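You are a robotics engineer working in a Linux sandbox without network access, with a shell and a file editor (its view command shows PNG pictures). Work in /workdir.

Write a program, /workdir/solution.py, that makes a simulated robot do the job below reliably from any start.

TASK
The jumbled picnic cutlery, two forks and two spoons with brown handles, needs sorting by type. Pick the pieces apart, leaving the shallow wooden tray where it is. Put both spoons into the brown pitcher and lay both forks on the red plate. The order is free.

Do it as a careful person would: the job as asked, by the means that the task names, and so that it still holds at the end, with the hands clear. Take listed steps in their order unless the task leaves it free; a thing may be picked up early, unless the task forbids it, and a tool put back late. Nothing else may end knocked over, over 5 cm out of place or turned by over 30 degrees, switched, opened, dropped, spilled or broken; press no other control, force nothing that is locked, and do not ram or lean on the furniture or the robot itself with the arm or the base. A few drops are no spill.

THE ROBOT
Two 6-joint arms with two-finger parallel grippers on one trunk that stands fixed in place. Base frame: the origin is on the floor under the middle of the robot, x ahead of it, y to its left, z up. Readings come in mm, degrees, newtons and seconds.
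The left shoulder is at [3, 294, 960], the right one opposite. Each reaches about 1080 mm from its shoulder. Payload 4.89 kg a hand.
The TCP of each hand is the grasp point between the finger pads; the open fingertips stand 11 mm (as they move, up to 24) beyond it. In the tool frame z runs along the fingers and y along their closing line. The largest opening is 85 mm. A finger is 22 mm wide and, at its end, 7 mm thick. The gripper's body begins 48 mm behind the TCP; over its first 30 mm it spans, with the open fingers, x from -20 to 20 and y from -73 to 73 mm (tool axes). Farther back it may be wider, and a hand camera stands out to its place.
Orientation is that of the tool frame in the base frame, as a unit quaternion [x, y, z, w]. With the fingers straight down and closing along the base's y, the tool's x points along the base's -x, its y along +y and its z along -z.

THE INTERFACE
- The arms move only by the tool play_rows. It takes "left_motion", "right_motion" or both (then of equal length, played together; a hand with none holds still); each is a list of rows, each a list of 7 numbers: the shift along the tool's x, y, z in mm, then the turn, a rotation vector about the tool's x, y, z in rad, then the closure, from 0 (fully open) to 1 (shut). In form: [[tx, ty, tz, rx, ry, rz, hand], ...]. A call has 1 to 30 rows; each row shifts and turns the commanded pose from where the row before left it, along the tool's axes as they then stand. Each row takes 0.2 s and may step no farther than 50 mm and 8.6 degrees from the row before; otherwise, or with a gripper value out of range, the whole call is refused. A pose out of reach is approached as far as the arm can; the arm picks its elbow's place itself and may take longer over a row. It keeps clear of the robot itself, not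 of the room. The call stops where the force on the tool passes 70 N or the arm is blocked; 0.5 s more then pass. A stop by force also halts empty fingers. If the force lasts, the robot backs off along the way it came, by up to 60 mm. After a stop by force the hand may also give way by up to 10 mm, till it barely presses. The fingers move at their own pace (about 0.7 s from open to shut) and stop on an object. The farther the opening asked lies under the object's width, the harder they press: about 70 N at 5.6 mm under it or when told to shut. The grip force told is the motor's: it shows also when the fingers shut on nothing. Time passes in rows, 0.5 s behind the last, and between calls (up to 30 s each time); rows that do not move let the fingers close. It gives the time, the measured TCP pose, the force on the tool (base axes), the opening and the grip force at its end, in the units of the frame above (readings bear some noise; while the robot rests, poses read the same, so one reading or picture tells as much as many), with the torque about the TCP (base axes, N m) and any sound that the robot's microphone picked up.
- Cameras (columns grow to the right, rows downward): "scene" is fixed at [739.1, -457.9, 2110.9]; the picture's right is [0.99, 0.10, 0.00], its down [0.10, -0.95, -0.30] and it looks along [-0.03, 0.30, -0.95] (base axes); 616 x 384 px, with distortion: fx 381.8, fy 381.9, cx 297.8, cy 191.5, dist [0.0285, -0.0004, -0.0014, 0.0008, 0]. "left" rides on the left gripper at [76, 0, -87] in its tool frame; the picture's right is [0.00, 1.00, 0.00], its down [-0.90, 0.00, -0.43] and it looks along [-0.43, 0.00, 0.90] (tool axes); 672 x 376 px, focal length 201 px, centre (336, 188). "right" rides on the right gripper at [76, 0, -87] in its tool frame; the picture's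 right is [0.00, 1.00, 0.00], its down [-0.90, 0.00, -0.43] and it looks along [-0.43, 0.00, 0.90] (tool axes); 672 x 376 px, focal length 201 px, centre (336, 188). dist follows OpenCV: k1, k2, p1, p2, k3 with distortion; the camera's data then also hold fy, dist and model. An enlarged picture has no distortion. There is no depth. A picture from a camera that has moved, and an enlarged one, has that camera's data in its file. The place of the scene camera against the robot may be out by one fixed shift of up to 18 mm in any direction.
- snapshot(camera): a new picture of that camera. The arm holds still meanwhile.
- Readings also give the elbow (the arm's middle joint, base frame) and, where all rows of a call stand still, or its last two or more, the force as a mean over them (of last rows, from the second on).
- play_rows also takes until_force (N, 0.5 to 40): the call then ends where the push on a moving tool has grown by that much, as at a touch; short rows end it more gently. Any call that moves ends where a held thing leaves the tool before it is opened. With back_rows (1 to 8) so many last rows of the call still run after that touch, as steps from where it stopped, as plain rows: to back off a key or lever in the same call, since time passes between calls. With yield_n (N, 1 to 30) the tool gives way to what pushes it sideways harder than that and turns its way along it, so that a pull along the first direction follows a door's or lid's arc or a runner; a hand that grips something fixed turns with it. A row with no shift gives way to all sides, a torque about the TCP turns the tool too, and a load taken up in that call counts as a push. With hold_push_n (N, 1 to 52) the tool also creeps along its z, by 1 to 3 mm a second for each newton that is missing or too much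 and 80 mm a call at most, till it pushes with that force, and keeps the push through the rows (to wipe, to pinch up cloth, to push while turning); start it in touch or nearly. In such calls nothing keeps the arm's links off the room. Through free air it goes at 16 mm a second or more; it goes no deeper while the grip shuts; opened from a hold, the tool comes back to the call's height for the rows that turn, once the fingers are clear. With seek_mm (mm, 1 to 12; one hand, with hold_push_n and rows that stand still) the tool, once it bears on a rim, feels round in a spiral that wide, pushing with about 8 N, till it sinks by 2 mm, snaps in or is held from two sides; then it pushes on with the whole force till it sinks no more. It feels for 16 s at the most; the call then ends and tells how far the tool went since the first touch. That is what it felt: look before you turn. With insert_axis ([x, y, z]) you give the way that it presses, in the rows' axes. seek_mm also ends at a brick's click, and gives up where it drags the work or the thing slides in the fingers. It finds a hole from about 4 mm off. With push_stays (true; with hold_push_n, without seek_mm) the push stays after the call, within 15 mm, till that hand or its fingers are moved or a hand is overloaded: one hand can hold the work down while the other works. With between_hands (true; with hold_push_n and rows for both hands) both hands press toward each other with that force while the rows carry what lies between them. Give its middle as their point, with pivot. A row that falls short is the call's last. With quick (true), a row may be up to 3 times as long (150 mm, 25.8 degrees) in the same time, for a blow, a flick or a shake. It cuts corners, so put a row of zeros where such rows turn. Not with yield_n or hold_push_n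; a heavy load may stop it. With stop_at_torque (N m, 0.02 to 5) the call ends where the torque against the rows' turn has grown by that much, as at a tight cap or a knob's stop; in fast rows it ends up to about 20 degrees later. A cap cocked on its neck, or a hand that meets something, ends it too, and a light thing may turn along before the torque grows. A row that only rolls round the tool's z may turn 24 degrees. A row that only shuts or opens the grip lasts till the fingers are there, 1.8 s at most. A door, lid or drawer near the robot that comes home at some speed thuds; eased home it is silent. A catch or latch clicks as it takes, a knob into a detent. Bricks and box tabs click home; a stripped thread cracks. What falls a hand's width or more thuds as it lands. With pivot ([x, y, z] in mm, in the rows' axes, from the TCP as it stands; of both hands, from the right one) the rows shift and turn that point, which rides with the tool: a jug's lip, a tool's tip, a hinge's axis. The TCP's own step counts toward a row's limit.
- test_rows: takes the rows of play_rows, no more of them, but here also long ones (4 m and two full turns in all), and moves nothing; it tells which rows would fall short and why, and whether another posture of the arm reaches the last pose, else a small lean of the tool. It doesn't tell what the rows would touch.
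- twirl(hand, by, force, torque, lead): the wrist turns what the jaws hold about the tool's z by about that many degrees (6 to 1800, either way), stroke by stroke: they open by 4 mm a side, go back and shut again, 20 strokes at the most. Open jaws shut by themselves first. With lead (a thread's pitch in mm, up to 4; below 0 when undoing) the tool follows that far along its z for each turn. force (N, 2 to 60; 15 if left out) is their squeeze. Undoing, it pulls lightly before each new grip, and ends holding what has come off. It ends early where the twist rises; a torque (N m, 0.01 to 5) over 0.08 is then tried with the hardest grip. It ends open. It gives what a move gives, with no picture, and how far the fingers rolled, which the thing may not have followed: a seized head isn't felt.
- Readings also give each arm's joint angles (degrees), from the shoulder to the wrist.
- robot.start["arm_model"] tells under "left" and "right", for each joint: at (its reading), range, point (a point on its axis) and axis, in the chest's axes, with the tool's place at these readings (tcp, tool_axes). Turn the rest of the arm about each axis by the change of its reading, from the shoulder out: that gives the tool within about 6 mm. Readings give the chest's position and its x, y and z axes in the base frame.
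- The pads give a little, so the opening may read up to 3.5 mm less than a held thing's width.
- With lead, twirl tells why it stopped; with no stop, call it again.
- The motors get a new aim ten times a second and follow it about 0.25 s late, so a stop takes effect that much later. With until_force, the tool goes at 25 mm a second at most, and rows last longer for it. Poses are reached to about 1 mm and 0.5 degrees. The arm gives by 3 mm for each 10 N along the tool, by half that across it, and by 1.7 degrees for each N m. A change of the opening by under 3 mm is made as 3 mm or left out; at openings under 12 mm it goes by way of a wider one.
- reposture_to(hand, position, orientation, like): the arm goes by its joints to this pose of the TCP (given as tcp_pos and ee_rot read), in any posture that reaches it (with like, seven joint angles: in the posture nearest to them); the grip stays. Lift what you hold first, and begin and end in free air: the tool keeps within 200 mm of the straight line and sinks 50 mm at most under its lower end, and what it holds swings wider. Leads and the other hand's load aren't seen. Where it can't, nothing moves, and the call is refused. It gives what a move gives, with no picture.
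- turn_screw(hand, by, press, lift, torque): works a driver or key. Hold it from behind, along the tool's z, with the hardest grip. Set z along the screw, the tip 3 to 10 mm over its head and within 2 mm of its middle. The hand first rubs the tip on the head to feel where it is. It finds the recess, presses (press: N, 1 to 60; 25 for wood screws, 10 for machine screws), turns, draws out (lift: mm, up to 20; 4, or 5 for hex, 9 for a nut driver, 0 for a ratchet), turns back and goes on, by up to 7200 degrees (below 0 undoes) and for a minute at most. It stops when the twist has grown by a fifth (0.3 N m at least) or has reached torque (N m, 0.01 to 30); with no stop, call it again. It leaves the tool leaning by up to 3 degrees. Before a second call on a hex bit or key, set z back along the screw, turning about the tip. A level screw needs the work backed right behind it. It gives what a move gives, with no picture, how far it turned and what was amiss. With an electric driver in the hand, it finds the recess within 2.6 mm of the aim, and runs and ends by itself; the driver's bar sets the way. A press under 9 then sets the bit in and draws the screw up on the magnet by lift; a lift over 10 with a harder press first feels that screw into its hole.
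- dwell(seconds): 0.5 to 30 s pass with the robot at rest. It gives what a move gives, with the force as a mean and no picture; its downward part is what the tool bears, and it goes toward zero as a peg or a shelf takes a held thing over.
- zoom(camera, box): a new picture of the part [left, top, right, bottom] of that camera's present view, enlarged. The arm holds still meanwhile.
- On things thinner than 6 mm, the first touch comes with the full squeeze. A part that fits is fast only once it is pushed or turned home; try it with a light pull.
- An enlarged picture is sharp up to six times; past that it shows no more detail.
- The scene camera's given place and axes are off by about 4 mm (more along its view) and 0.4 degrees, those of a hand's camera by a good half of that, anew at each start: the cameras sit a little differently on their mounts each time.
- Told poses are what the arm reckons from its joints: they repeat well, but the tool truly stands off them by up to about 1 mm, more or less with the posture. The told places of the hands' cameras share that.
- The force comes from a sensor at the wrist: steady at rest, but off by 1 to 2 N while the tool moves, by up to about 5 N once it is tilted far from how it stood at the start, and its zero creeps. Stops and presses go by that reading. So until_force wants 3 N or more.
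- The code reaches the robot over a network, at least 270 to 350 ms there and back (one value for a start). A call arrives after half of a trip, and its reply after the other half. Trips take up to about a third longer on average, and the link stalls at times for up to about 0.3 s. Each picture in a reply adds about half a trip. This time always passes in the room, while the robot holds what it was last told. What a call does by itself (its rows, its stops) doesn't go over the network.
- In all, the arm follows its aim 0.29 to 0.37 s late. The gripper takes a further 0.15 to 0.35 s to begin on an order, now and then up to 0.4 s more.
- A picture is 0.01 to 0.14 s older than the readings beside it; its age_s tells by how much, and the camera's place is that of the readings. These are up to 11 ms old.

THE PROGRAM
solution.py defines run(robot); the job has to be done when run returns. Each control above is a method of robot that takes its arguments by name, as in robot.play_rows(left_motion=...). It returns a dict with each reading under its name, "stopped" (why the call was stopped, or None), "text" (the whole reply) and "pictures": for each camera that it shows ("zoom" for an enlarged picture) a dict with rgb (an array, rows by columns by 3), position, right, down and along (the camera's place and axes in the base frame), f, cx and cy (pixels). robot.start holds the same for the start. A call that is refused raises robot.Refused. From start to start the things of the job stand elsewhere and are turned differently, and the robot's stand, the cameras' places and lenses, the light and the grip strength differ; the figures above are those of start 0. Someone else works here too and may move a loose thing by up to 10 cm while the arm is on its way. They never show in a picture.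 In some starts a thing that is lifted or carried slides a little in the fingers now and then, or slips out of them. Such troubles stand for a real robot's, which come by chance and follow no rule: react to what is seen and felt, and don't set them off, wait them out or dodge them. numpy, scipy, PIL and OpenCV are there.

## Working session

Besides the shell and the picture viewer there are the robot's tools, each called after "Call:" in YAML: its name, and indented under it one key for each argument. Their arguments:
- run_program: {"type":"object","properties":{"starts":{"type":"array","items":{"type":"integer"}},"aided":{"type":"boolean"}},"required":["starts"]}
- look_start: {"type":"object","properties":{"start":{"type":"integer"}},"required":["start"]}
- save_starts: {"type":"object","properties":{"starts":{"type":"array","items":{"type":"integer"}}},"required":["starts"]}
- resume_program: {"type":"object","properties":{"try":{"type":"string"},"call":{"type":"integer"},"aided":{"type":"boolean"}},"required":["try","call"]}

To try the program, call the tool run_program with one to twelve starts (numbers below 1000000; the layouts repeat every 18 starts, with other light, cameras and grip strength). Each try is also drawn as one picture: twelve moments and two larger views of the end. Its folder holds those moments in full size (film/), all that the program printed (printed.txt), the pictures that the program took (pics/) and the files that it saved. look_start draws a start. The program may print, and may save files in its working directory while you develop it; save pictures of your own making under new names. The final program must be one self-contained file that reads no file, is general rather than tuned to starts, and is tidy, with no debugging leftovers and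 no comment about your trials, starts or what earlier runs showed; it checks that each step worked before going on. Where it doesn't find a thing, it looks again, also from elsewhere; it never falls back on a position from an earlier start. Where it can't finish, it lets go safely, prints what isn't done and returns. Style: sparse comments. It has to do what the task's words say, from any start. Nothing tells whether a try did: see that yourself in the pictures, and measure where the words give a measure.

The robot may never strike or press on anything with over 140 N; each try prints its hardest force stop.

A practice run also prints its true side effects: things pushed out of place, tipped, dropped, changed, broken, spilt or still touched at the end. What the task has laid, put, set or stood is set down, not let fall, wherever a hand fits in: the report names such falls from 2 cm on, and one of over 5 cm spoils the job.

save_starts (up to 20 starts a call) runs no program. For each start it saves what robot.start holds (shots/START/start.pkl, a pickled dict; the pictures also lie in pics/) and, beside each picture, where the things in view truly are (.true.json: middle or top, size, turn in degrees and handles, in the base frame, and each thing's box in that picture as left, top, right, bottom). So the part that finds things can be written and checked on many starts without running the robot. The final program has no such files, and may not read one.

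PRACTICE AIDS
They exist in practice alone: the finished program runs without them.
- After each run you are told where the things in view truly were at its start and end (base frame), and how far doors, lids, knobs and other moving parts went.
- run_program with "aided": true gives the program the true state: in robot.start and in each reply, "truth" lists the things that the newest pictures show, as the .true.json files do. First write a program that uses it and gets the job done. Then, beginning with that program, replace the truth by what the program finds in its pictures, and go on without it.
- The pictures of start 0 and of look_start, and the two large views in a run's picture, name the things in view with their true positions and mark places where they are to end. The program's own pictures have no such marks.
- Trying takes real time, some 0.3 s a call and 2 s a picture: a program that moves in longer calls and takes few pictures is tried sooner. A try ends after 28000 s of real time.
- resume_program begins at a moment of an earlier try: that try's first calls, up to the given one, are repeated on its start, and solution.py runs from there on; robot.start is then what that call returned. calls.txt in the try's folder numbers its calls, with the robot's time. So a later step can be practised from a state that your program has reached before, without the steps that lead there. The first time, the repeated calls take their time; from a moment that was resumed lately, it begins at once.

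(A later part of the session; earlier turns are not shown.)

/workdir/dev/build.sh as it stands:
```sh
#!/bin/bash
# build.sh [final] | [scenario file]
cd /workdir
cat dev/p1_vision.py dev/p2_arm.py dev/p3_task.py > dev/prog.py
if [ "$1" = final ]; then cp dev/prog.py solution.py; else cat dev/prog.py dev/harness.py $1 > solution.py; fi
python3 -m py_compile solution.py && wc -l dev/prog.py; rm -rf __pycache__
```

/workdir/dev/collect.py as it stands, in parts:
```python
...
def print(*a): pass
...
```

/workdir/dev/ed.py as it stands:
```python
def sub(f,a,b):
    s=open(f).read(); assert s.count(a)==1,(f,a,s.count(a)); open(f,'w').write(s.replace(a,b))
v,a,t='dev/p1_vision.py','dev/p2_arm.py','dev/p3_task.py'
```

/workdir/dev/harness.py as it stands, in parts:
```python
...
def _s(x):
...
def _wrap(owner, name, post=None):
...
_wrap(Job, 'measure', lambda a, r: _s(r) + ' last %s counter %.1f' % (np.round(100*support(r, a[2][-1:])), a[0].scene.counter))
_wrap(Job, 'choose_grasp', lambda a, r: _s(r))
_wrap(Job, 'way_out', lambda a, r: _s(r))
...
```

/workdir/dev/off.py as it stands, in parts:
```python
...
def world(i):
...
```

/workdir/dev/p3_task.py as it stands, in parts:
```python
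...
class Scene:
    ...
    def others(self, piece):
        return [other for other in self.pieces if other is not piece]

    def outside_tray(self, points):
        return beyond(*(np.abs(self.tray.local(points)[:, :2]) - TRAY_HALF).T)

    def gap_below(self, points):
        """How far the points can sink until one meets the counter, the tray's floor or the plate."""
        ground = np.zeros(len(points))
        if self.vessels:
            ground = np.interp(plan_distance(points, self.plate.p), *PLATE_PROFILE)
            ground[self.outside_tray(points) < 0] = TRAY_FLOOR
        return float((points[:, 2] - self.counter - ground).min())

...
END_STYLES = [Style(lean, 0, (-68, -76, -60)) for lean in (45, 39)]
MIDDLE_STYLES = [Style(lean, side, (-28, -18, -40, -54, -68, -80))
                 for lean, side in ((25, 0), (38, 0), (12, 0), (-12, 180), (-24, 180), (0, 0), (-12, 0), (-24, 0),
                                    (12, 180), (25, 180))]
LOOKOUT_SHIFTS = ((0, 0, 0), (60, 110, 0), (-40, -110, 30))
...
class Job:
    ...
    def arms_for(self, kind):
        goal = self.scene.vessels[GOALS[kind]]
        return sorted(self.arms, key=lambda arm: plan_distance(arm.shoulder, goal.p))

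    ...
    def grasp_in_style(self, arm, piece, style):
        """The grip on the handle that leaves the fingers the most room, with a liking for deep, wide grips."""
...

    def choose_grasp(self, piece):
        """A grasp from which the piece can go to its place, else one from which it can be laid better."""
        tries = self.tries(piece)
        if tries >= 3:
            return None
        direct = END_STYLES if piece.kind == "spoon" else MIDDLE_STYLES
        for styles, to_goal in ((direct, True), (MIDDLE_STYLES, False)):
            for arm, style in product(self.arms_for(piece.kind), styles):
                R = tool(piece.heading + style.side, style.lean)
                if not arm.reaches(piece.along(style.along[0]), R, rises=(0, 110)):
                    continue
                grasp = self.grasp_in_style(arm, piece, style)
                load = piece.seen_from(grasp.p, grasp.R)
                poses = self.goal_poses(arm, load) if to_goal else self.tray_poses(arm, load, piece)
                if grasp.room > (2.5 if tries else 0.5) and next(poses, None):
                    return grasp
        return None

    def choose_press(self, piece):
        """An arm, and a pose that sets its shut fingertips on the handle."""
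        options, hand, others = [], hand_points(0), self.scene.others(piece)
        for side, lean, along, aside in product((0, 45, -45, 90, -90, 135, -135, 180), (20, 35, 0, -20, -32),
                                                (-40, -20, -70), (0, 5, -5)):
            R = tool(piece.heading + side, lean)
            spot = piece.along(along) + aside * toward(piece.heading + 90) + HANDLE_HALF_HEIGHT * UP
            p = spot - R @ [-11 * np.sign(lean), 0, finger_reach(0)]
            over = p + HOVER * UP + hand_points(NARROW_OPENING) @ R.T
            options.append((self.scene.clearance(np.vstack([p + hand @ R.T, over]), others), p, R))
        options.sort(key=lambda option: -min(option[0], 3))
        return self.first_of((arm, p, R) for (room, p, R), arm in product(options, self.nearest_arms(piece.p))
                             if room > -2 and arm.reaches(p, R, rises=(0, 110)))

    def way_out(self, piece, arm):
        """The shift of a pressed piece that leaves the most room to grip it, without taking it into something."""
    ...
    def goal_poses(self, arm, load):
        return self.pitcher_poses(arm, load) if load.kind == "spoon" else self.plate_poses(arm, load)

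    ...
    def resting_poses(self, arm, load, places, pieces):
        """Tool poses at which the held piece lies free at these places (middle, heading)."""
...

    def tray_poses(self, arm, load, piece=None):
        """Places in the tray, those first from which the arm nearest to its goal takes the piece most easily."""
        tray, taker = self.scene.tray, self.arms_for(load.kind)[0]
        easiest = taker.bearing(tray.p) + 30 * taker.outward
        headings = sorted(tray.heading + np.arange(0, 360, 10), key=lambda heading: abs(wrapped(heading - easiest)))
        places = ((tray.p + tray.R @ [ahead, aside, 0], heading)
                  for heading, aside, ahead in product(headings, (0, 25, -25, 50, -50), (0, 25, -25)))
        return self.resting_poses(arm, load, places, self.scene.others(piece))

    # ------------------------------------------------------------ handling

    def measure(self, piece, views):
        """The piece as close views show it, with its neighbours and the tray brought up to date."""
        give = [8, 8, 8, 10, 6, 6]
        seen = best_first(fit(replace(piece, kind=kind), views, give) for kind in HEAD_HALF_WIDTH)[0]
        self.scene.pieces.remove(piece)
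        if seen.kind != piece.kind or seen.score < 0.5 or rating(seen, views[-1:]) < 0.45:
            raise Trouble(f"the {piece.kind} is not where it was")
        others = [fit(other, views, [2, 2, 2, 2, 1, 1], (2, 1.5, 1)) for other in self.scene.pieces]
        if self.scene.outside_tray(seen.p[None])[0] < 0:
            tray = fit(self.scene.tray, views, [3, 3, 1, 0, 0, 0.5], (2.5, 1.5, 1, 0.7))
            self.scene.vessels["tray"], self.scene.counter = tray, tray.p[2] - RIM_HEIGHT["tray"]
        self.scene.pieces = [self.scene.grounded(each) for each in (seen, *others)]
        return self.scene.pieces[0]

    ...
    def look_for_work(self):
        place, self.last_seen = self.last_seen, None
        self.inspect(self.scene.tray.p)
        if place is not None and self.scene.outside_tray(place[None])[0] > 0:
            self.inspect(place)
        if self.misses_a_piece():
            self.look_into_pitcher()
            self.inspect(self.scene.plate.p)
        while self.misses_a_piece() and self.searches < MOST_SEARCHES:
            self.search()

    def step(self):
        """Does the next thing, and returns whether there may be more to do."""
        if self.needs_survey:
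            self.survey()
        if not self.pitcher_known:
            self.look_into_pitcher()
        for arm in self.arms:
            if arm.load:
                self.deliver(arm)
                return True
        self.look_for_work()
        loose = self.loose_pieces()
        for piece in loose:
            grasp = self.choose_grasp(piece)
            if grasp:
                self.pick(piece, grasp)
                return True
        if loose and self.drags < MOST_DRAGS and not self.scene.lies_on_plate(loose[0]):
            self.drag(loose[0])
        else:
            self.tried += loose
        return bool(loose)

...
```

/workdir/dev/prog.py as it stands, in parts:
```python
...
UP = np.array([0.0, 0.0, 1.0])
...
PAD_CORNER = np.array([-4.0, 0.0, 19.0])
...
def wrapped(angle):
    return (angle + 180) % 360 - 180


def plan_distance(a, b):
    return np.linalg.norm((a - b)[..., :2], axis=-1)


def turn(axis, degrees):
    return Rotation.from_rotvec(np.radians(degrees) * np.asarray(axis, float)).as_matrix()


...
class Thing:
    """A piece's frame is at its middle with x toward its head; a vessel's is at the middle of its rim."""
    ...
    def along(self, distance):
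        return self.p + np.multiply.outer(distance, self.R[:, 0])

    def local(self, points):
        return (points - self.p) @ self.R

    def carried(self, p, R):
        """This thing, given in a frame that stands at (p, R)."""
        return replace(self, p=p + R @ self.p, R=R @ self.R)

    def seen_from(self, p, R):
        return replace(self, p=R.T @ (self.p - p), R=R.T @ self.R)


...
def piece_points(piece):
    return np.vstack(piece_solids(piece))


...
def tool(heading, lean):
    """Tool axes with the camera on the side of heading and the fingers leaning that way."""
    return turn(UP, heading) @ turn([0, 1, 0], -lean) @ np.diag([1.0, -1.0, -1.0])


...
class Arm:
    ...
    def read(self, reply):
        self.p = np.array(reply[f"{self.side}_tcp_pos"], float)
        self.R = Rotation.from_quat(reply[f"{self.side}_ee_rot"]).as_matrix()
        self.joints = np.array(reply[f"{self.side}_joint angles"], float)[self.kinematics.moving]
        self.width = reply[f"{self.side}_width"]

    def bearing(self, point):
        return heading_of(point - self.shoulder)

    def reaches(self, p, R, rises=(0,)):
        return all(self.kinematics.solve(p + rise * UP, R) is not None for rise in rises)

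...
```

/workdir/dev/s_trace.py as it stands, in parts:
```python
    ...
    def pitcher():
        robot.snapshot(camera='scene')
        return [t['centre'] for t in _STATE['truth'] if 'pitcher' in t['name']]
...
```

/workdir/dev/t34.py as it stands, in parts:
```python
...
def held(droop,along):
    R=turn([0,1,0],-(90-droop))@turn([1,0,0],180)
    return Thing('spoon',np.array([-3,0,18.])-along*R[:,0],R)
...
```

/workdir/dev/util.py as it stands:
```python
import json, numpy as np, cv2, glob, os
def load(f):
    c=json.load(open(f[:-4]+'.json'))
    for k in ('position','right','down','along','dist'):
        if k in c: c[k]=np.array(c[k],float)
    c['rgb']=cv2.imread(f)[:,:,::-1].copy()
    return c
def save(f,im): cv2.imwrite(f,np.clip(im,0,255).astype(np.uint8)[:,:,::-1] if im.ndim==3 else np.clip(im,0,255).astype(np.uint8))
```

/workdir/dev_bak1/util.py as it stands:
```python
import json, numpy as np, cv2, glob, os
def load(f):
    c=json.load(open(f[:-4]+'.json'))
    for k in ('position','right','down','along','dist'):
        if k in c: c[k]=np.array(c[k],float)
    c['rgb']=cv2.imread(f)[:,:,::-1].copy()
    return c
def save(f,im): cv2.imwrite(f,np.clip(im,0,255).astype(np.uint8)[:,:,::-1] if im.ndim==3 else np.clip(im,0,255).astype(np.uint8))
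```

View /workdir/runs/014_start2/film.png

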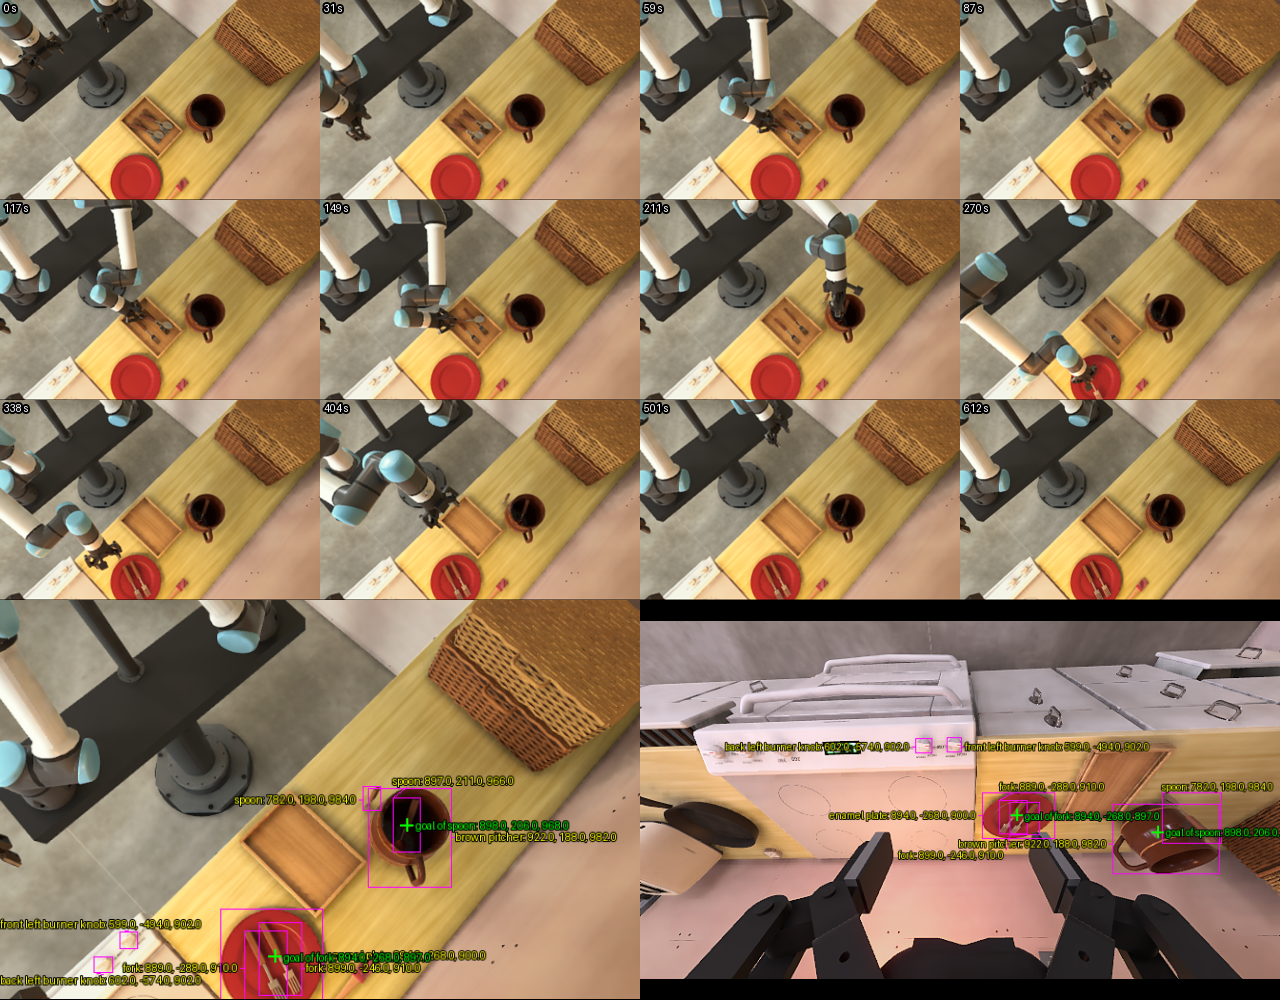

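```bash
cd /workdir && cat dev/t14.py; cat dev/vl.py; nproc
```

```text
exec(open('dev/off.py').read())
for i in range(18):
    job=world(i); sc=job.scene; t0=time.time(); out=[i,sc.vessels['tray'].p]
    for k,a in (('tray',((330,400),(20,30,40),12,0,(-50,50))),('plate',((330,400),(20,30,40),12,0,(-50,50))),('pitcher',((230,),(5,10,15,20),26,32,(0,)))):
        for b in (job.arms if k=='tray' else job.arms[:1]):
            job.busy=[b]
            try: arm,ps,R=job.viewpoints(sc.vessels[k].p,*a); out.append('%s%s%.0f'%(k[:2],arm.side[0],np.degrees(np.arcsin(R[2,0]))))
            except Trouble: out.append(k+' NONE')
    while sc.pieces:
        p=job.loose_pieces()[0]; g=job.choose_grasp(p)
        if g:
            l=p.seen_from(g.p,g.R); ok=next(job.goal_poses(g.arm,l),None)
            out.append('| %s %s L%d s%.0f z%.1f o%d r%.1f %s'%(p.kind[0],g.arm.side[0],g.style.lean,p.local(g.p+g.R@[-11,0,23.6])[0],(g.p+g.R@[-11,0,23.6]-p.along(p.local(g.p)[0]))[2],g.opening,g.room,'' if ok else 'RELAY'))
        else: out.append('| NONE')
        sc.pieces.remove(p)
    print(*out,'%.1fs'%(time.time()-t0))
import sys, pickle, glob, time, re; sys.path.insert(0,'dev')
from prog import *
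import prog
from util import save
np.set_printoptions(suppress=True, precision=2, linewidth=200)
def load(d):
    L=[e for f in sorted(glob.glob('runs/'+d+'/log*.pkl')) for e in pickle.load(open(f,'rb'))]
    for e in L:
        if e['cam']['rgb'].ndim<3: e['cam']['rgb']=cv2.imdecode(e['cam']['rgb'],1)
    return L
def tries(*pats): return [d[5:] for p in pats for d in sorted(glob.glob('runs/'+p)) if glob.glob(d+'/log*.pkl')]
def view(e):
    v=View(e['cam']); v.position=e['fixed']; v.clear=np.unpackbits(e['clear']).reshape(v.clear.shape).astype(np.float32); return v
def true(e, kind):
    out=[]
    for t in e['truth'] or []:
        if kind not in t['name']: continue
        p=np.array(t['centre']); R=turn(UP,t['yaw'])
        if kind in('spoon','fork'): R=R@turn([0,1,0],t['tilt'])
        if kind=='pitcher': p=p-32*toward(t['yaw']); p[2]=t['foot_top_z'][0]+185
        if kind=='plate': p[2]=t['foot_top_z'][0]+18
        out.append(Thing(kind,p,R))
    return out
def draw(v, things=(), sc=1.0, mask=True):
    im=v.rgb.copy()
    if mask: im[...,2]+=70*(1-v.clear)
    im=cv2.resize(np.clip(im,0,255),None,fx=sc,fy=sc,interpolation=cv2.INTER_AREA if sc<1 else cv2.INTER_CUBIC)
    for t in things:
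        for u in v.project(silhouette(t,v)[0])*sc: cv2.rectangle(im,tuple(u.astype(int)),tuple(u.astype(int)+(sc>1)),(0,255,0) if t.kind!='fork' else (0,255,255),-1)
    return im
def mont(f, ims, cols):
    h=max(i.shape[0] for i in ims); w=max(i.shape[1] for i in ims)
    W=np.zeros((h*((len(ims)+cols-1)//cols),w*cols,3))
    for k,i in enumerate(ims): W[k//cols*h:k//cols*h+i.shape[0],k%cols*w:k%cols*w+i.shape[1]]=i
    save(f,W)
def pitch(t): return -np.degrees(np.arcsin(t.R[2,0]))
def droop_of(t): return np.degrees(np.arctan2(t.R[0,0],t.R[2,0]))
def true_load(e):
    k,p0,R0=e['load']; best=None
    for t in e['truth'] or []:
        if k not in t['name']: continue
        p=(np.array(t['centre'])-e['p'])@e['R']
        if np.linalg.norm(p)>120 or abs(p[1])>5: continue
        for d in np.arange(0,180,0.25):
            R=turn([0,1,0],d-90)@turn([1,0,0],180); W=e['R']@R
            tilt=np.degrees(np.arccos(np.clip(W[2,2],-1,1)))
            miss=np.linalg.norm(np.cross(np.array([-4,0,19])-p,R[:,0]))
            c=abs(tilt-t['tilt'])+0.1*miss
            if best is None or c<best[0]: best=(c,Thing(k,p,R))
    return best and best[0]<2.5 and best[1]

def tray_of(L,z):
    if 'tray' not in L[0]:
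        m=np.mean([t.p for t in true(L[3],'fork')],0); L[0]['tray']=find_vessel('tray',[view(L[2]),view(L[3])],np.r_[m[:2],z],(125,125))
    return L[0]['tray']
2
```

```bash
cd /workdir && cat dev/off.py; grep -l 'left the fingers' runs/*/printed.txt; for f in $(grep -l 'left the fingers' runs/00*/printed.txt runs/01[012]*/printed.txt) runs/014_start2/printed.txt; do d=$(dirname $f); echo == $d; grep -v '# pic' $d/out.txt | grep -B3 -A5 'left the fingers' | cut -c1-260 | tail -12; done
```

```text
import sys,pickle,json,time,glob; sys.path.insert(0,'dev')
from prog import *
np.set_printoptions(suppress=True, precision=1, linewidth=200)
class Fake:
    Refused=RuntimeError
    def __init__(s,i): s.start=pickle.load(open(f'shots/{i}/start.pkl','rb'))
def world(i):
    job=Job(Fake(i)); T={}
    for f in glob.glob(f'shots/{i}/pics/*.true.json')+glob.glob(f'shots/{i}/*.true.json'):
        d=json.load(open(f)); d=d if isinstance(d,list) else d.get('things',d)
        for t in d:
            if 'centre' in t: T[(t['name'],tuple(t['centre']))]=t
    T=list(T.values()); sc=job.scene
    for t in T:
        p=np.array(t['centre'],float)
        if t['name'] in('spoon','fork'): sc.pieces.append(Thing(t['name'],p,turn(UP,t['yaw'])@turn([0,1,0],t['tilt']),.9))
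        if 'pitcher' in t['name']: p=p-32*toward(t['yaw']); z=t['foot_top_z'][0]; p[2]=z+185; sc.vessels['pitcher']=Thing('pitcher',p,np.eye(3)); sc.counter=z
        if 'plate' in t['name']: p[2]=t['foot_top_z'][0]+18; sc.vessels['plate']=Thing('plate',p,np.eye(3))
    fk=[p for p in sc.pieces if p.kind=='fork']
    sc.vessels['tray']=Thing('tray',np.r_[(fk[0].p+fk[1].p)[:2]/2,z+28],fk[0].R)
    return job
runs/010_start6/printed.txt
runs/010_start7/printed.txt
runs/010_start9/printed.txt
runs/013_start0/printed.txt
runs/013_start1/printed.txt
runs/013_start2/printed.txt
runs/013_start3/printed.txt
runs/013_start4/printed.txt
runs/013_start6/printed.txt
runs/014_start0/printed.txt
runs/014_start1/printed.txt
runs/014_start2/printed.txt
runs/014_start3/printed.txt
runs/014_start4/printed.txt
== runs/010_start6
= choose_grasp Grasp(left lean45 side0 p[ 686. -139.  938.] open26 room3.8)
--
  = measure spoon[735.2 -59.5 912.4] h18.8 p-1.5 r-2 s0.69 err[ 1.  0. -1.] last [94. 99. 87. 52.] counter 892.2
  ~ follow {'until_force': 4} False off [ 0.3 -0.3  1.4] F [-0.6, 2.1, 2.6]
  STOPPED stopped in row 5 (left hand): the held thing left the tool; the commanded pose is now the measured one
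  !! follow left to [ 669.  -80. 1002.] at [669. -80. 991.] q [  40.   38.   79.  144.  128. -130.] the spoon left the fingers | stopped in row 5 (left hand): the held thing left the tool; the commanded pose is now the measured one
  !! pick Trouble('the spoon left the fingers')
> back_off t=148
> inspect tray t=150
  = find_vessel tray tray[757.4 -73.4 920.2] h-0.8 p-0.0 r0 s0.81
  = find_pieces [fork[ 756.5 -107.1  901.5] h0.2 p-4.3 r2 s0.78 err[ 0. -0. -7.]; spoon[733.1 -57.1 912. ] h16.2 p-2.1 r-1 s0.70 err[ 0.  1. -2.]]
= choose_grasp Grasp(left lean45 side0 p[659. -78. 929.] open30 room4.7)
== runs/010_start7
= check_load left [37.4 -0.  71.2] droop 40.2 s0.00 w17.9
> put_in_pitcher left t=42
  STOPPED stopped in row 5 (left hand): the held thing left the tool; the commanded pose is now the measured one
  !! follow left to [ 815.  272. 1266.] at [ 762.  -44. 1136.] q [  34.   41.   51.  116.  128. -121.] the spoon left the fingers | stopped in row 5 (left hand): the held thing left the tool; the commanded pose is now the measured one
  !! put_in_pitcher Trouble('the spoon left the fingers')
> back_off t=44
> inspect tray t=46
  = find_vessel tray tray[827.4  16.7 916.2] h2.8 p-0.0 r0 s0.88
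  = find_pieces [fork[825.9 -20.7 904. ] h3.5 p-1.4 r-1 s0.80 err[-0.  0. -2.]; spoon[824.3  50.8 916.8] h27.4 p3.6 r1 s0.78 err[ 0.  1. -0.]; spoon[777.   -3.1 914.9] h12.5 p5.9 r-1 s0.77 err[ 1. -0. -1.]; spoon[780.7 -11.1 912.6] h19.4 p6.1 r-10 s0.56 err[ 5
= choose_grasp Grasp(left lean45 side0 p[763.  19. 941.] open26 room3.7)
== runs/010_start9
  = measure spoon[746.9 -26.9 909.3] h30.9 p5.3 r1 s0.75 err[-0.  0.  2.] last [98. 99. 99. 67.] counter 880.9
  ~ follow {'until_force': 4} False off [0.3 0.3 1. ] F [-0.6, 0.9, 0.9]
  STOPPED stopped in row 5 (left hand): the held thing left the tool; the commanded pose is now the measured one
  !! follow left to [ 681.  -66. 1002.] at [ 680.  -66. 1001.] q [  40.   40.   72.  129.  132. -116.] the spoon left the fingers | stopped in row 5 (left hand): the held thing left the tool; the commanded pose is now the measured one
  !! pick Trouble('the spoon left the fingers')
> back_off t=38
> inspect tray t=40
  = find_vessel tray tray[743.9   8.5 908.9] h5.5 p-0.0 r0 s0.91
  = find_pieces [spoon[738.2 -47.9 900.4] h20.0 p-2.3 r6 s0.90 err[1. 1. 0.]; fork[740.5  43.4 896.8] h5.8 p0.8 r2 s0.83 err[0. 0. 1.]; spoon[740.2  43.4 908.2] h30.1 p4.3 r1 s0.75 err[0. 1. 1.]; spoon[741.5 -27.1 898. ] h2.1 p3.8 r11 s0.68 err[ 4. 22. -2.]]
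= choose_grasp None
== runs/014_start2
> inspect [ 778.  198. 1194.] t=90
--
= check_load left [46.4  0.3 74.8] droop 41.2 s0.96 w17.9
> put_in_pitcher left t=120
  STOPPED stopped in row 5 (left hand): the held thing left the tool; the commanded pose is now the measured one
  !! follow left to [ 768.  200. 1282.] at [ 671.  -23. 1144.] q [  37.   28.   71.  123.  129. -124.] the spoon left the fingers | stopped in row 5 (left hand): the held thing left the tool; the commanded pose is now the measured one
  !! put_in_pitcher Trouble('the spoon left the fingers')
> back_off t=123
> inspect [749. -21. 916.] t=124
  = find_vessel tray tray[748.8 -21.4 916.1] h2.2 p-0.0 r0 s0.87
  = find_pieces [spoon[711.2 -18.9 916. ] h51.9 p1.0 r2 s0.88 err[1. 0. 1.]; fork[746.2  15.2 898. ] h-3.3 p-3.3 r-1 s0.89 err[ 2.  0. -6.]; fork[750.  -56.4 902.6] h2.8 p-0.7 r-1 s0.84 err[ 1. -1. -1.]]
= choose_grasp Grasp(left lean45 side0 p[659. -86. 935.] open30 room3.5)
```

```bash
cd /workdir && python3 - <<'E'
exec(open('dev/ed.py').read())
s=open(t).read()
i=s.index('    def choose_grasp(self, piece):'); j=s.index('    def choose_press(self, piece):')
s=s[:i]+'''    def grasps(self, piece, styles):
        """Grasps that leave the fingers room, each with the piece as it would then be held."""
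        tries = self.tries(piece)
        for arm, style in product(self.arms_for(piece.kind), styles if tries < 3 else []):
            R = tool(piece.heading + style.side, style.lean)
            places = [along for along in style.along if arm.reaches(piece.along(along) - R @ PAD_CORNER, R, (0, 100))]
            grasp = places and self.grasp_in_style(arm, piece, style._replace(along=places))
            if grasp and grasp.room > (2.5 if tries else 0.5):
                yield grasp, piece.seen_from(grasp.p, grasp.R)

    def grasp_for_goal(self, piece):
        grasps = self.grasps(piece, END_STYLES if piece.kind == "spoon" else MIDDLE_STYLES)
        return next((grasp for grasp, load in grasps if next(self.goal_poses(grasp.arm, load), None)), None)

    def grasp_for_tray(self, piece):
        """The grasp from which the piece can be laid best in the tray, if that is better than it lies."""
        best, least = None, max(self.awkwardness(piece) - 20, 50) if self.scene.in_tray(piece.p) else 180
        for grasp, load in self.grasps(piece, MIDDLE_STYLES):
            pose = next(self.tray_poses(grasp.arm, load, piece, least), None)
            if pose:
                best, least = grasp, self.awkwardness(load.carried(*pose)) - 20
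            if least < 20:
                break
        return best

    def awkwardness(self, piece):
        """How far it is turned from the heading at which the arm nearest to its goal takes it best from the tray."""
        taker = self.arms_for(piece.kind)[0]
        return abs(wrapped(piece.heading - taker.bearing(self.scene.tray.p) - 30 * taker.outward))

'''+s[j:]
i=s.index('    def tray_poses(self'); j=s.index('    # ------------------------------------------------------------ handling')
s=s[:i]+'''    def tray_poses(self, arm, load, piece=None, most_awkward=180):
        tray = self.scene.tray
        turned = sorted((replace(load, R=turn(UP, angle) @ tray.R) for angle in range(0, 360, 10)), key=self.awkwardness)
        headings = [each.heading for each in turned if self.awkwardness(each) <= most_awkward]
        places = ((tray.p + tray.R @ [ahead, aside, 0], heading)
                  for heading, aside, ahead in product(headings, (0, 25, -25, 50, -50), (0, 25, -25)))
        return self.resting_poses(arm, load, places, self.scene.others(piece))

'''+s[j:]
open(t,'w').write(s)
sub(t,'''        for piece in loose:
            grasp = self.choose_grasp(piece)
''','''        for choose_grasp, piece in product((self.grasp_for_goal, self.grasp_for_tray), loose):
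            grasp = choose_grasp(piece)
''')
sub(t,'''    def gap_below(self, points):''','''    def in_tray(self, point):
        return self.outside_tray(point[None])[0] < 0

    def gap_below(self, points):''')
sub(t,"if self.scene.outside_tray(seen.p[None])[0] < 0:","if self.scene.in_tray(seen.p):")
sub(t,"if place is not None and self.scene.outside_tray(place[None])[0] > 0:","if place is not None and not self.scene.in_tray(place):")
sub(t,'''(12, 180), (25, 180))]''','''(12, 180), (25, 180), (38, 180), (50, 180), (50, 0))]''')
sub(t,'''(20, 35, 0, -20, -32),''','''(20, 35, 50, 0, -20),''')
sub('dev/harness.py',"_wrap(Job, 'choose_grasp', lambda a, r: _s(r))","_wrap(Job, 'grasp_for_goal', lambda a, r: _s(r))\n_wrap(Job, 'grasp_for_tray', lambda a, r: _s(r))")
sub('dev/t14.py',"g=job.choose_grasp(p)","g=job.grasp_for_goal(p) or job.grasp_for_tray(p)")
E
dev/build.sh dev/s_fault.py
cat > dev/t39.py <<'E'
exec(open('dev/off.py').read())
# random fallen pieces: follow the plan without physics
seed=int(sys.argv[1]); where=sys.argv[2]; rng=np.random.default_rng(seed); ok=0; N=int(sys.argv[3])
for n in range(N):
    i=int(rng.integers(18)); job=world(i); sc=job.scene; t0=time.time()
    kind=['spoon','spoon','fork'][n%3]; sc.pieces=[]
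    while True:
        h=rng.uniform(-180,180)
        if where=='tray': p=sc.tray.p+sc.tray.R@[rng.uniform(-100,100),rng.uniform(-80,80),0]
        else: p=sc.tray.p+[rng.uniform(-80,200),(1 if kind=='spoon' else -1)*rng.uniform(100,330),0]
        pc=Thing(kind,p,turn(UP,h),.9); pts=piece_points(pc); pc.p[2]-=sc.gap_below(pts); pts=piece_points(pc)
        o=sc.outside_tray(pts)
        if where=='tray' and o.max()<-10: break
        if where!='tray' and o.min()>2 and plan_distance(pts,sc.pitcher.p).min()>85 and plan_distance(pts,sc.plate.p).min()>125: break
    out=[i,kind,sc.tray.local(pc.p)[:2].round(),round(h)]; res='FAIL'
    for step in range(6):
        sc.pieces=[pc]
        g=job.grasp_for_goal(pc)
        if g: out.append('goal %s%d/%d'%(g.arm.side[0],g.style.lean,g.style.side)); res='ok'; ok+=1; break
        g=job.grasp_for_tray(pc)
        if g:
            l=pc.seen_from(g.p,g.R); sc.pieces=[]; pc=l.carried(*next(job.tray_poses(g.arm,l))); out.append('relay %s%d/%d h%.0f'%(g.arm.side[0],g.style.lean,g.style.side,pc.heading)); continue
        try:
            arm,p,R=job.choose_press(pc); arm.p,arm.R,arm.width=p,R,0; d=job.way_out(pc,arm); pc=replace(pc,p=pc.p+d); out.append('drag%s'%d[:2].round())
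        except Trouble as e: out.append('nodrag'); break
    print(res,*out,'%.0fs'%(time.time()-t0),flush=True)
print(ok,'of',N)
E
(OMP_NUM_THREADS=1 timeout 560 python3 dev/t39.py 1 tray 45 > /tmp/a.txt 2>&1 &  OMP_NUM_THREADS=1 timeout 560 python3 dev/t39.py 2 counter 45 > /tmp/b.txt 2>&1; wait); cat /tmp/a.txt /tmp/b.txt
```

```text
1328 dev/prog.py
ok 8 spoon [ -8. -70.] 10 drag[-5. 28.] goal l45/0 1s
ok 9 spoon [29. 35.] -177 relay l0/0 h-5 goal l45/0 0s
ok 7 fork [38.  0.] 150 goal r-24/0 0s
ok 15 spoon [25. 31.] 171 relay l0/0 h5 goal l45/0 0s
ok 10 spoon [-26.  -4.] -19 goal r39/0 1s
ok 9 fork [-55.  10.] -134 goal r12/0 0s
ok 2 spoon [ 8. 44.] 167 relay l0/0 h2 goal l45/0 0s
ok 6 spoon [48. 24.] -145 relay r0/0 h-1 goal l45/0 2s
ok 1 fork [-14.  30.] -168 goal r-24/0 0s
ok 10 spoon [26. 19.] -147 relay l12/0 h-5 goal l45/0 0s
ok 2 spoon [-15.  12.] 0 goal l45/0 0s
ok 0 fork [-8. 54.] 168 goal r0/0 0s
ok 10 spoon [  8. -46.] -8 goal l45/0 0s
ok 1 spoon [-39. -52.] 5 goal l45/0 0s
ok 8 fork [25. -0.] -45 goal r25/0 0s
ok 8 spoon [ 26. -19.] -22 relay l-12/180 h6 goal l45/0 2s
ok 8 spoon [ 28. -19.] -8 goal l45/0 0s
ok 12 fork [-19. -32.] 175 goal r0/0 0s
ok 1 spoon [-17.  33.] -22 goal l39/0 0s
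ok 14 spoon [-38.   5.] -121 relay l25/0 h6 goal l45/0 0s
ok 12 fork [-26. -28.] -149 goal r0/0 0s
ok 6 spoon [-3. -5.] -33 goal r45/0 0s
ok 3 spoon [-15.   6.] -130 relay l25/0 h3 goal l45/0 0s
ok 15 fork [20. -0.] -23 goal r25/0 0s
ok 4 spoon [5. 7.] -134 relay l25/0 h-1 goal l45/0 0s
ok 7 spoon [-23.   1.] 134 relay l0/0 h3 goal l45/0 0s
ok 6 fork [-22.  -0.] 175 goal r12/0 0s
ok 16 spoon [18.  0.] 157 relay l12/0 h5 goal l45/0 0s
ok 4 spoon [16. 50.] -20 relay l-12/180 h-1 goal l45/0 0s
ok 0 fork [21. 22.] 16 goal r-12/180 0s
ok 13 spoon [-21. -46.] 168 relay l-12/0 h3 goal l45/0 0s
ok 7 spoon [25. 29.] -11 relay l-12/180 h3 goal l45/0 2s
ok 4 fork [ 9. 25.] 34 goal r25/0 0s
ok 3 spoon [-21.  41.] 166 relay l12/0 h3 goal l45/0 0s
ok 17 spoon [ 36. -29.] 22 goal l45/0 0s
ok 11 fork [ 28. -43.] -176 goal r-12/0 0s
ok 11 spoon [-33.  -6.] 137 relay l12/0 h6 goal l45/0 0s
ok 17 spoon [-35.  46.] -7 relay l25/0 h6 goal l45/0 2s
ok 15 fork [-26. -59.] 4 goal r25/0 0s
ok 0 spoon [ 13. -46.] 10 goal l45/0 0s
ok 3 spoon [ 15. -22.] -10 goal l45/0 0s
ok 5 fork [ 36. -42.] -12 goal r25/0 0s
ok 4 spoon [35. 71.] -3 drag[ -2. -28.] goal l45/0 1s
ok 12 spoon [24. 21.] -161 relay l-12/0 h-1 goal l45/0 0s
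ok 11 fork [-39.  40.] -174 goal r-12/0 0s
45 of 45
ok 15 spoon [-25. 250.] -160 relay l0/0 h5 goal l45/0 0s
ok 4 spoon [-41. 199.] 22 goal l45/0 0s
ok 12 fork [ 162. -245.] 65 goal r25/0 0s
ok 12 spoon [ 11. 220.] 69 goal l45/0 0s
ok 1 spoon [-74. 260.] -144 relay l25/0 h9 goal l45/0 0s
ok 3 fork [ -42. -237.] -118 goal r25/0 0s
ok 2 spoon [-62. 170.] 20 goal l45/0 0s
ok 2 spoon [-67. 293.] -73 goal l45/0 0s
ok 9 fork [ 146. -313.] 61 goal r25/0 0s
ok 1 spoon [-71. 323.] 106 goal l45/0 0s
ok 14 spoon [-36. 308.] 168 relay l12/0 h6 goal l45/0 0s
ok 11 fork [ -81. -316.] 115 goal r25/0 0s
ok 2 spoon [-48. 210.] 71 goal l45/0 0s
ok 16 spoon [-35. 275.] -95 goal l45/0 0s
ok 11 fork [ -58. -195.] -119 goal r25/0 0s
ok 0 spoon [-24. 237.] 176 relay l0/0 h-3 goal l45/0 0s
ok 10 spoon [  9. 317.] 52 goal l45/0 0s
ok 7 fork [ -21. -137.] -13 goal r25/0 0s
ok 2 spoon [ 67. 317.] 48 goal l45/0 0s
ok 2 spoon [-33. 289.] 100 goal l45/0 0s
ok 4 fork [ 124. -202.] 101 goal r25/0 0s
ok 16 spoon [ 54. 324.] 6 relay l-12/180 h5 goal l45/0 0s
ok 2 spoon [ 23. 329.] 8 goal r39/0 1s
ok 13 fork [ -63. -220.] 68 goal r25/0 0s
ok 3 spoon [-22. 314.] -17 goal l45/0 0s
FAIL 17 spoon [ -4. 275.] 123 relay l-24/0 h136 drag[13.  4.] drag[13.  4.] drag[14. -3.] drag[13.  4.] drag[  4. -13.] 26s
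ok 13 fork [ 151. -148.] -17 goal r25/0 0s
ok 14 spoon [-43. 311.] -166 relay l12/0 h6 goal l45/0 0s
ok 1 spoon [-46. 316.] 96 goal l45/0 0s
ok 16 fork [ 170. -156.] -179 goal r-24/0 0s
ok 16 spoon [-51. 154.] 4 goal l45/0 0s
ok 15 spoon [-62. 255.] -21 goal l45/0 0s
FAIL 15 fork [ 179. -193.] 97 drag[ 5. 13.] drag[ 5. 13.] drag[ 5. 13.] drag[ 5. 13.] drag[ 5. 13.] drag[ 5. 13.] 18s
ok 1 spoon [-54. 260.] 112 goal l39/0 0s
ok 17 spoon [-16. 314.] -104 goal l39/0 0s
ok 13 fork [ 165. -180.] -37 goal r38/0 0s
ok 12 spoon [ 10. 250.] -118 goal l39/0 0s
ok 10 spoon [-36. 326.] -102 goal l45/0 0s
ok 0 fork [ 203. -138.] 177 drag[-12.   8.] goal r-24/0 5s
ok 3 spoon [ 95. 322.] -127 relay l12/0 h3 goal l45/0 0s
ok 3 spoon [-38. 304.] -175 relay l12/0 h3 goal l45/0 0s
ok 5 fork [ 186. -170.] 155 goal r-24/0 0s
ok 14 spoon [  0. 248.] -122 relay l-24/0 h6 goal l45/0 0s
ok 2 spoon [ -6. 224.] -147 relay l-12/0 h2 goal l45/0 0s
ok 6 fork [ 168. -128.] -2 goal r25/0 0s
43 of 45
```

```bash
cd /workdir && sed -e 's/i=int(rng.integers(18))/i=n%18/' -e "s/\['spoon','spoon','fork'\]\[n%3\]/'spoon'/" -e 's/h=rng.uniform(-180,180)/h=rng.uniform(100,260)/' -e 's/range(6)/range(3)/' dev/t39.py > dev/t40.py; (OMP_NUM_THREADS=1 timeout 560 python3 dev/t40.py 1 tray 54 > /tmp/a.txt 2>&1 &  OMP_NUM_THREADS=1 timeout 560 python3 dev/t14.py > /tmp/b.txt 2>&1; wait); grep -v '^ok' /tmp/a.txt; cat /tmp/b.txt
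```

```text
FAIL 17 spoon [ 28. -19.] 176 relay l38/180 h136 drag[13.  4.] drag[13.  4.] 13s
FAIL 17 spoon [ 38. -26.] 175 relay l38/180 h136 drag[13.  4.] drag[13.  4.] 13s
FAIL 17 spoon [15. 17.] 182 relay l-24/0 h136 drag[13.  4.] drag[13.  4.] 14s
51 of 54
0 [ 822. -101.  920.] trl32 trr32 plr32 pil27 | s l L45 s-75 z-9.7 o30 r3.5  | s l L45 s-68 z-7.2 o26 r3.5  | f r L25 s-28 z-4.5 o30 r28.4  | f r L25 s-28 z-4.5 o30 r28.4  0.3s
1 [824.  74. 927.] trl32 trr32 pll32 pil27 | s l L45 s-75 z-9.7 o30 r3.5  | s l L45 s-68 z-7.2 o26 r3.5  | f r L25 s-28 z-4.5 o30 r28.4  | f r L25 s-28 z-4.5 o30 r28.4  0.3s
2 [747. -20. 917.] trl32 trr32 plr32 pil27 | s l L45 s-68 z-7.2 o30 r4.2  | s l L45 s-68 z-7.2 o26 r3.6  | f r L25 s-28 z-4.5 o30 r28.3  | f r L25 s-28 z-4.5 o30 r28.3  0.3s
3 [752.  30. 920.] trl32 trr32 plr32 pil27 | s l L45 s-68 z-7.2 o30 r4.2  | s l L45 s-68 z-7.2 o26 r3.6  | f r L25 s-28 z-4.5 o30 r28.3  | f r L25 s-28 z-4.5 o30 r28.3  0.3s
4 [763.   2. 912.] trl32 trr32 plr32 pil27 | s l L45 s-68 z-7.2 o30 r4.1  | s l L45 s-68 z-7.2 o23 r4.0  | f r L25 s-28 z-4.5 o30 r28.3  | f r L25 s-28 z-4.5 o30 r28.3  0.3s
5 [786.5 -47.  913. ] trl32 trr32 plr32 pil27 | s l L45 s-68 z-7.2 o30 r4.2  | s l L45 s-68 z-7.2 o26 r3.7  | f r L25 s-28 z-4.5 o30 r28.3  | f r L25 s-28 z-4.5 o30 r28.3  0.3s
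6 [757.5 -73.  922. ] trl32 trr32 plr32 pil27 | s l L45 s-68 z-7.2 o30 r4.0  | s l L45 s-68 z-7.2 o26 r3.7  | f r L25 s-28 z-4.5 o30 r28.3  | f r L25 s-28 z-4.5 o30 r28.3  0.3s
7 [825.  16. 919.] trl32 trr32 plr32 pil27 | s l L45 s-68 z-7.2 o30 r4.0  | s l L45 s-68 z-7.2 o26 r3.6  | f r L25 s-28 z-4.5 o30 r28.3  | f r L25 s-28 z-4.5 o30 r28.3  0.3s
8 [808.5   8.  920. ] trl32 trr32 plr32 pil27 | s l L45 s-68 z-7.2 o30 r4.2  | s l L45 s-68 z-7.2 o26 r3.4  | f r L25 s-28 z-4.5 o30 r28.1  | f r L25 s-28 z-4.5 o30 r28.1  0.3s
9 [743.   8. 909.] trl32 trr32 plr32 pil27 | s l L45 s-68 z-7.2 o30 r4.2  | s l L45 s-68 z-7.2 o26 r3.4  | f r L25 s-28 z-4.5 o30 r28.2  | f r L25 s-28 z-4.5 o30 r28.2  0.3s
10 [734.   2. 912.] trl32 trr32 plr32 pil27 | s l L45 s-68 z-7.2 o30 r4.0  | s l L45 s-68 z-7.2 o26 r3.4  | f r L25 s-28 z-4.5 o30 r28.2  | f r L25 s-28 z-4.5 o30 r28.2  0.3s
11 [751.5  94.5 919. ] trl32 trr32 pll32 pil27 | s l L45 s-75 z-9.7 o30 r4.8  | s l L45 s-68 z-7.2 o26 r3.5  | f r L25 s-28 z-4.5 o30 r28.7  | f r L25 s-28 z-4.5 o30 r28.7  0.3s
12 [793.5   1.  915. ] trl32 trr32 plr32 pil27 | s l L45 s-68 z-7.2 o30 r4.0  | s l L45 s-68 z-7.2 o23 r4.0  | f r L25 s-28 z-4.5 o30 r28.3  | f r L25 s-28 z-4.5 o30 r28.3  0.3s
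13 [850.5  30.  927. ] trl32 trr32 plr32 pil27 | s l L45 s-68 z-7.2 o30 r4.0  | s l L45 s-68 z-7.2 o26 r3.6  | f r L25 s-28 z-4.5 o30 r28.3  | f r L25 s-28 z-4.5 o30 r28.3  0.3s
14 [735.5  80.  911. ] trl32 trr32 pll32 pil27 | s l L45 s-68 z-7.2 o30 r4.0  | s l L45 s-68 z-7.2 o26 r3.4  | f r L25 s-28 z-4.5 o30 r28.1  | f r L25 s-28 z-4.5 o30 r28.1  0.3s
15 [807.5  41.  909. ] trl32 trr32 pll32 pil27 | s l L45 s-68 z-7.2 o30 r4.0  | s l L45 s-68 z-7.2 o26 r4.1  | f r L25 s-28 z-4.5 o30 r28.3  | f r L25 s-28 z-4.5 o30 r28.3  0.3s
16 [743.5  66.5 913. ] trl32 trr32 pll32 pil27 | s l L45 s-68 z-7.2 o30 r4.2  | s l L45 s-68 z-7.2 o23 r4.3  | f r L25 s-28 z-4.5 o30 r28.6  | f r L25 s-28 z-4.5 o30 r28.6  0.3s
17 [904.   20.5 917. ] trl32 trr32 plr32 pil31 | s l L45 s-68 z-7.2 o30 r4.0  | s l L45 s-68 z-7.2 o26 r3.9  | f r L25 s-28 z-4.5 o30 r28.6  | f r L25 s-28 z-4.5 o30 r28.6  0.3s
```

```bash
cd /workdir && for s in 6 7; do grep -v '# pic' runs/014_start$s/out.txt | grep -B5 -A7 -m1 'not where it was' | cut -c1-260; echo; done; grep -v '# pic' runs/014_start4/out.txt | sed -n 14,75p | cut -c1-200
```

```text
> inspect [757. -73. 921.] t=300
  = find_vessel tray tray[760.4 -73.3 921.2] h-1.0 p-0.0 r0 s0.86
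  = find_pieces [fork[761.  -37.2 904.5] h-1.5 p-3.2 r-1 s0.89 err[ 3.  1. -4.]]
= choose_grasp Grasp(right lean25 side0 p[743. -37. 931.] open30 room27.2)
> pick fork[761.  -37.2 912.5] h-1.5 p-3.2 r-1 s0.89 err[3. 1. 3.] Grasp(right lean25 side0 p[743. -37. 931.] open30 room27.2) t=308
  !! measure Trouble('the fork is not where it was')
  !! pick Trouble('the fork is not where it was')
> back_off t=320
> inspect [760. -73. 921.] t=324
  = find_vessel tray tray[760.4 -73.1 921.2] h-0.9 p-0.0 r0 s0.86
  = find_pieces [fork[ 746.6 -115.2  912.3] h-23.1 p3.0 r-2 s0.88 err[2. 1. 3.]]
= choose_grasp Grasp(right lean25 side0 p[ 721. -104.  933.] open30 room30.3)
> pick fork[ 746.6 -115.2  912.3] h-23.1 p3.0 r-2 s0.88 err[2. 1. 3.] Grasp(right lean25 side0 p[ 721. -104.  933.] open30 room30.3) t=330

  = find_vessel tray tray[826.2  16.3 917.1] h2.8 p-0.0 r0 s0.89
  = find_pieces [fork[826.2 -17.  907.1] h1.5 p0.6 r-0 s0.88 err[-1.  2.  1.]; fork[823.3  51.7 904.6] h2.4 p-1.2 r-1 s0.83 err[ 0.  1. -1.]]
= choose_grasp Grasp(right lean25 side0 p[798. -18. 927.] open30 room30.9)
> pick fork[826.2 -17.  907.1] h1.5 p0.6 r-0 s0.88 err[-1.  2.  1.] Grasp(right lean25 side0 p[798. -18. 927.] open30 room30.9) t=182
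  > park left t=182
  !! measure Trouble('the fork is not where it was')
  !! pick Trouble('the fork is not where it was')
> back_off t=214
> inspect [826.  16. 917.] t=218
  = find_vessel tray tray[824.7  15.8 917.1] h2.6 p-0.0 r0 s0.84
  = find_pieces [fork[821.7  52.6 907.2] h0.8 p0.6 r-0 s0.85 err[-1.  2.  1.]; fork[792.6   9.4 905.4] h2.8 p0.2 r-1 s0.83 err[-1.  1. -1.]]
= choose_grasp Grasp(right lean25 side0 p[794.  52. 927.] open30 room10.4)
> pick fork[821.7  52.6 907.2] h0.8 p0.6 r-0 s0.85 err[-1.  2.  1.] Grasp(right lean25 side0 p[794.  52. 927.] open30 room10.4) t=224

FAULT ('spoon', 'belief', (-50, 70, 0))
= check_load left [37.7 -0.6 71.1] droop 41.0 s0.96 w18.0
> put_in_pitcher left t=42
  = check_load left [37.6 -0.6 70.8] droop 40.4 s0.99 w18.0
  = find_vessel pitcher pitcher[ 924.5  221.1 1070.2] h0.0 p0.0 r0 s0.93
  !! put_in_pitcher Trouble('the pitcher has been moved')
> back_off t=55
> look_into_pitcher t=58
  = find_vessel pitcher pitcher[ 929.1  219.  1070.2] h0.0 p-0.0 r-0 s0.99
  = find_leaning []
FAULT ('spoon', 'late', (-60, -60, 0))
= check_load left [37.6 -0.6 70.8] droop 40.4 s0.99 w18.0
> put_in_pitcher left t=66
  = check_load left [37.5 -0.3 70.6] droop 41.0 s1.01 w18.0
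  = find_vessel pitcher pitcher[ 923.6  218.7 1070.2] h-0.0 p0.0 r0 s0.97
  > lower_into_pitcher left [[[ 862.  135. 1269.]; M]; [[ 862.  135. 1182.]; M]; [[ 862.  135. 1137.]; M]; [[ 862.  135. 1097.]; M]; [[ 862.  135. 1067.]; M]] t=76
    = find_vessel pitcher pitcher[ 924.9  215.8 1070.2] h0.0 p0.0 r-0 s0.97
  !! put_in_pitcher Trouble("the spoon did not reach the pitcher's floor")
> back_off t=90
> look_into_pitcher t=92
  = find_vessel pitcher pitcher[ 945.1  239.2 1070.2] h-0.0 p0.0 r-0 s0.96
  !! look_into_pitcher Trouble('the pitcher has been moved')
> back_off t=99
> look_into_pitcher t=101
  = find_vessel pitcher pitcher[ 945.7  239.4 1070.2] h0.0 p-0.0 r-0 s0.99
  = find_leaning []
= check_load left [37.5 -0.3 70.6] droop 41.0 s1.01 w18.0
> put_in_pitcher left t=105
  = check_load left [46.5 -0.1 56.4] droop 48.0 s0.98 w18.0
  = find_vessel pitcher pitcher[ 941.2  239.3 1070.2] h-0.0 p0.0 r0 s0.96
  > lower_into_pitcher left [[[ 939.  227. 1262.]; M]; [[ 953.  230. 1176.]; M]; [[ 960.  232. 1131.]; M]; [[ 966.  233. 1090.]; M]; [[ 966.  233. 1060.]; M]] t=113
    = find_vessel pitcher pitcher[ 941.8  238.5 1070.2] h-0.0 p0.0 r-0 s0.99
    = find_vessel pitcher pitcher[ 941.4  238.2 1070.2] h-0.0 p0.0 r-0 s0.97
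    = find_vessel pitcher pitcher[ 940.   240.7 1070.2] h-0.0 p0.0 r-0 s0.65
    ~ follow {'until_force': 3} True off [-1.6 -0.7 14.5] F [0.6, 0.2, 0.0]
  = let_go 
> look_into_pitcher t=141
  = find_vessel pitcher pitcher[ 945.8  239.7 1070.2] h0.0 p-0.0 r-0 s0.99
  = find_leaning [spoon[949.5 239.8 963. ] h-158.0 p47.3 r1 s0.99 err[ 3. -1.  1.]]
> inspect [764.   1. 912.] t=147
  = find_vessel tray tray[764.5   0.4 912.2] h-1.4 p-0.0 r0 s0.87
  = find_pieces [fork[764.1 -34.5 894.9] h-0.9 p-2.9 r1 s0.87 err[ 2. -2. -4.]; spoon[765.2  35.  911.9] h23.0 p4.1 r0 s0.77 err[ 1. -0.  2.]; fork[765.3  35.7 899.4] h-1.3 p-0.2 r1 s0.91 err[ 1. -1. 
= choose_grasp Grasp(left lean45 side0 p[695.   5. 935.] open30 room4.4)
> pick spoon[765.2  35.  911.9] h23.0 p4.1 r0 s0.77 err[ 1. -0.  2.] Grasp(left lean45 side0 p[695.   5. 935.] open30 room4.4) t=154
  = measure spoon[765.1  35.1 912.1] h23.4 p4.6 r2 s0.84 err[1. 0. 2.] last [96. 99. 96. 77.] counter 885.1
  ~ follow {'until_force': 4} False off [ 0.7 -0.4 -0.3] F [1.1, 0.0, -1.1]
= check_load left [36.9 -0.3 70.3] droop 40.1 s0.98 w18.0
> put_in_pitcher left t=176
  = check_load left [38.3 -0.5 63.3] droop 38.8 s0.99 w18.0
  = find_vessel pitcher pitcher[ 940.5  239.7 1070.1] h0.0 p0.0 r0 s0.98
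  > lower_into_pitcher left [[[ 925.  219. 1261.]; M]; [[ 938.  218. 1176.]; M]; [[ 946.  217. 1132.]; M]; [[ 952.  216. 1092.]; M]; [[ 952.  216. 1062.]; M]] t=197
    = find_vessel pitcher pitcher[ 941.8  239.2 1070.1] h-0.0 p-0.0 r0 s0.99
    = find_vessel pitcher pitcher[ 941.   238.8 1070.1] h-0.0 p0.0 r-0 s0.98
    = find_vessel pitcher pitcher[ 942.2  237.7 1070.1] h-0.0 p0.0 r-0 s0.86
    ~ follow {'until_force': 3} True off [ 0.1  0.3 16.1] F [1.0, -0.4, -0.6]
  = let_go 
> look_into_pitcher t=223
  = find_vessel pitcher pitcher[ 945.8  239.5 1070.1] h0.0 p-0.0 r-0 s0.99
  = find_leaning [spoon[947.2 244.5 963. ] h-153.2 p47.4 r1 s1.00 err[ 3.  0. -1.]; spoon[955.3 228.8 965.6] h-159.7 p49.7 r3 s1.00 err[ 2. -0. -2.]]
> inspect [764.   1. 912.] t=229
  = find_vessel tray tray[764.3   0.4 912.1] h-1.4 p-0.0 r0 s0.86
  = find_pieces [fork[763.5 -34.5 896.8] h-0.9 p-1.7 r-0 s0.90 err[ 2. -1. -2.]; fork[764.5  35.8 899.6] h-1.2 p-0.4 r2 s0.89 err[ 1. -1.  1.]]
```

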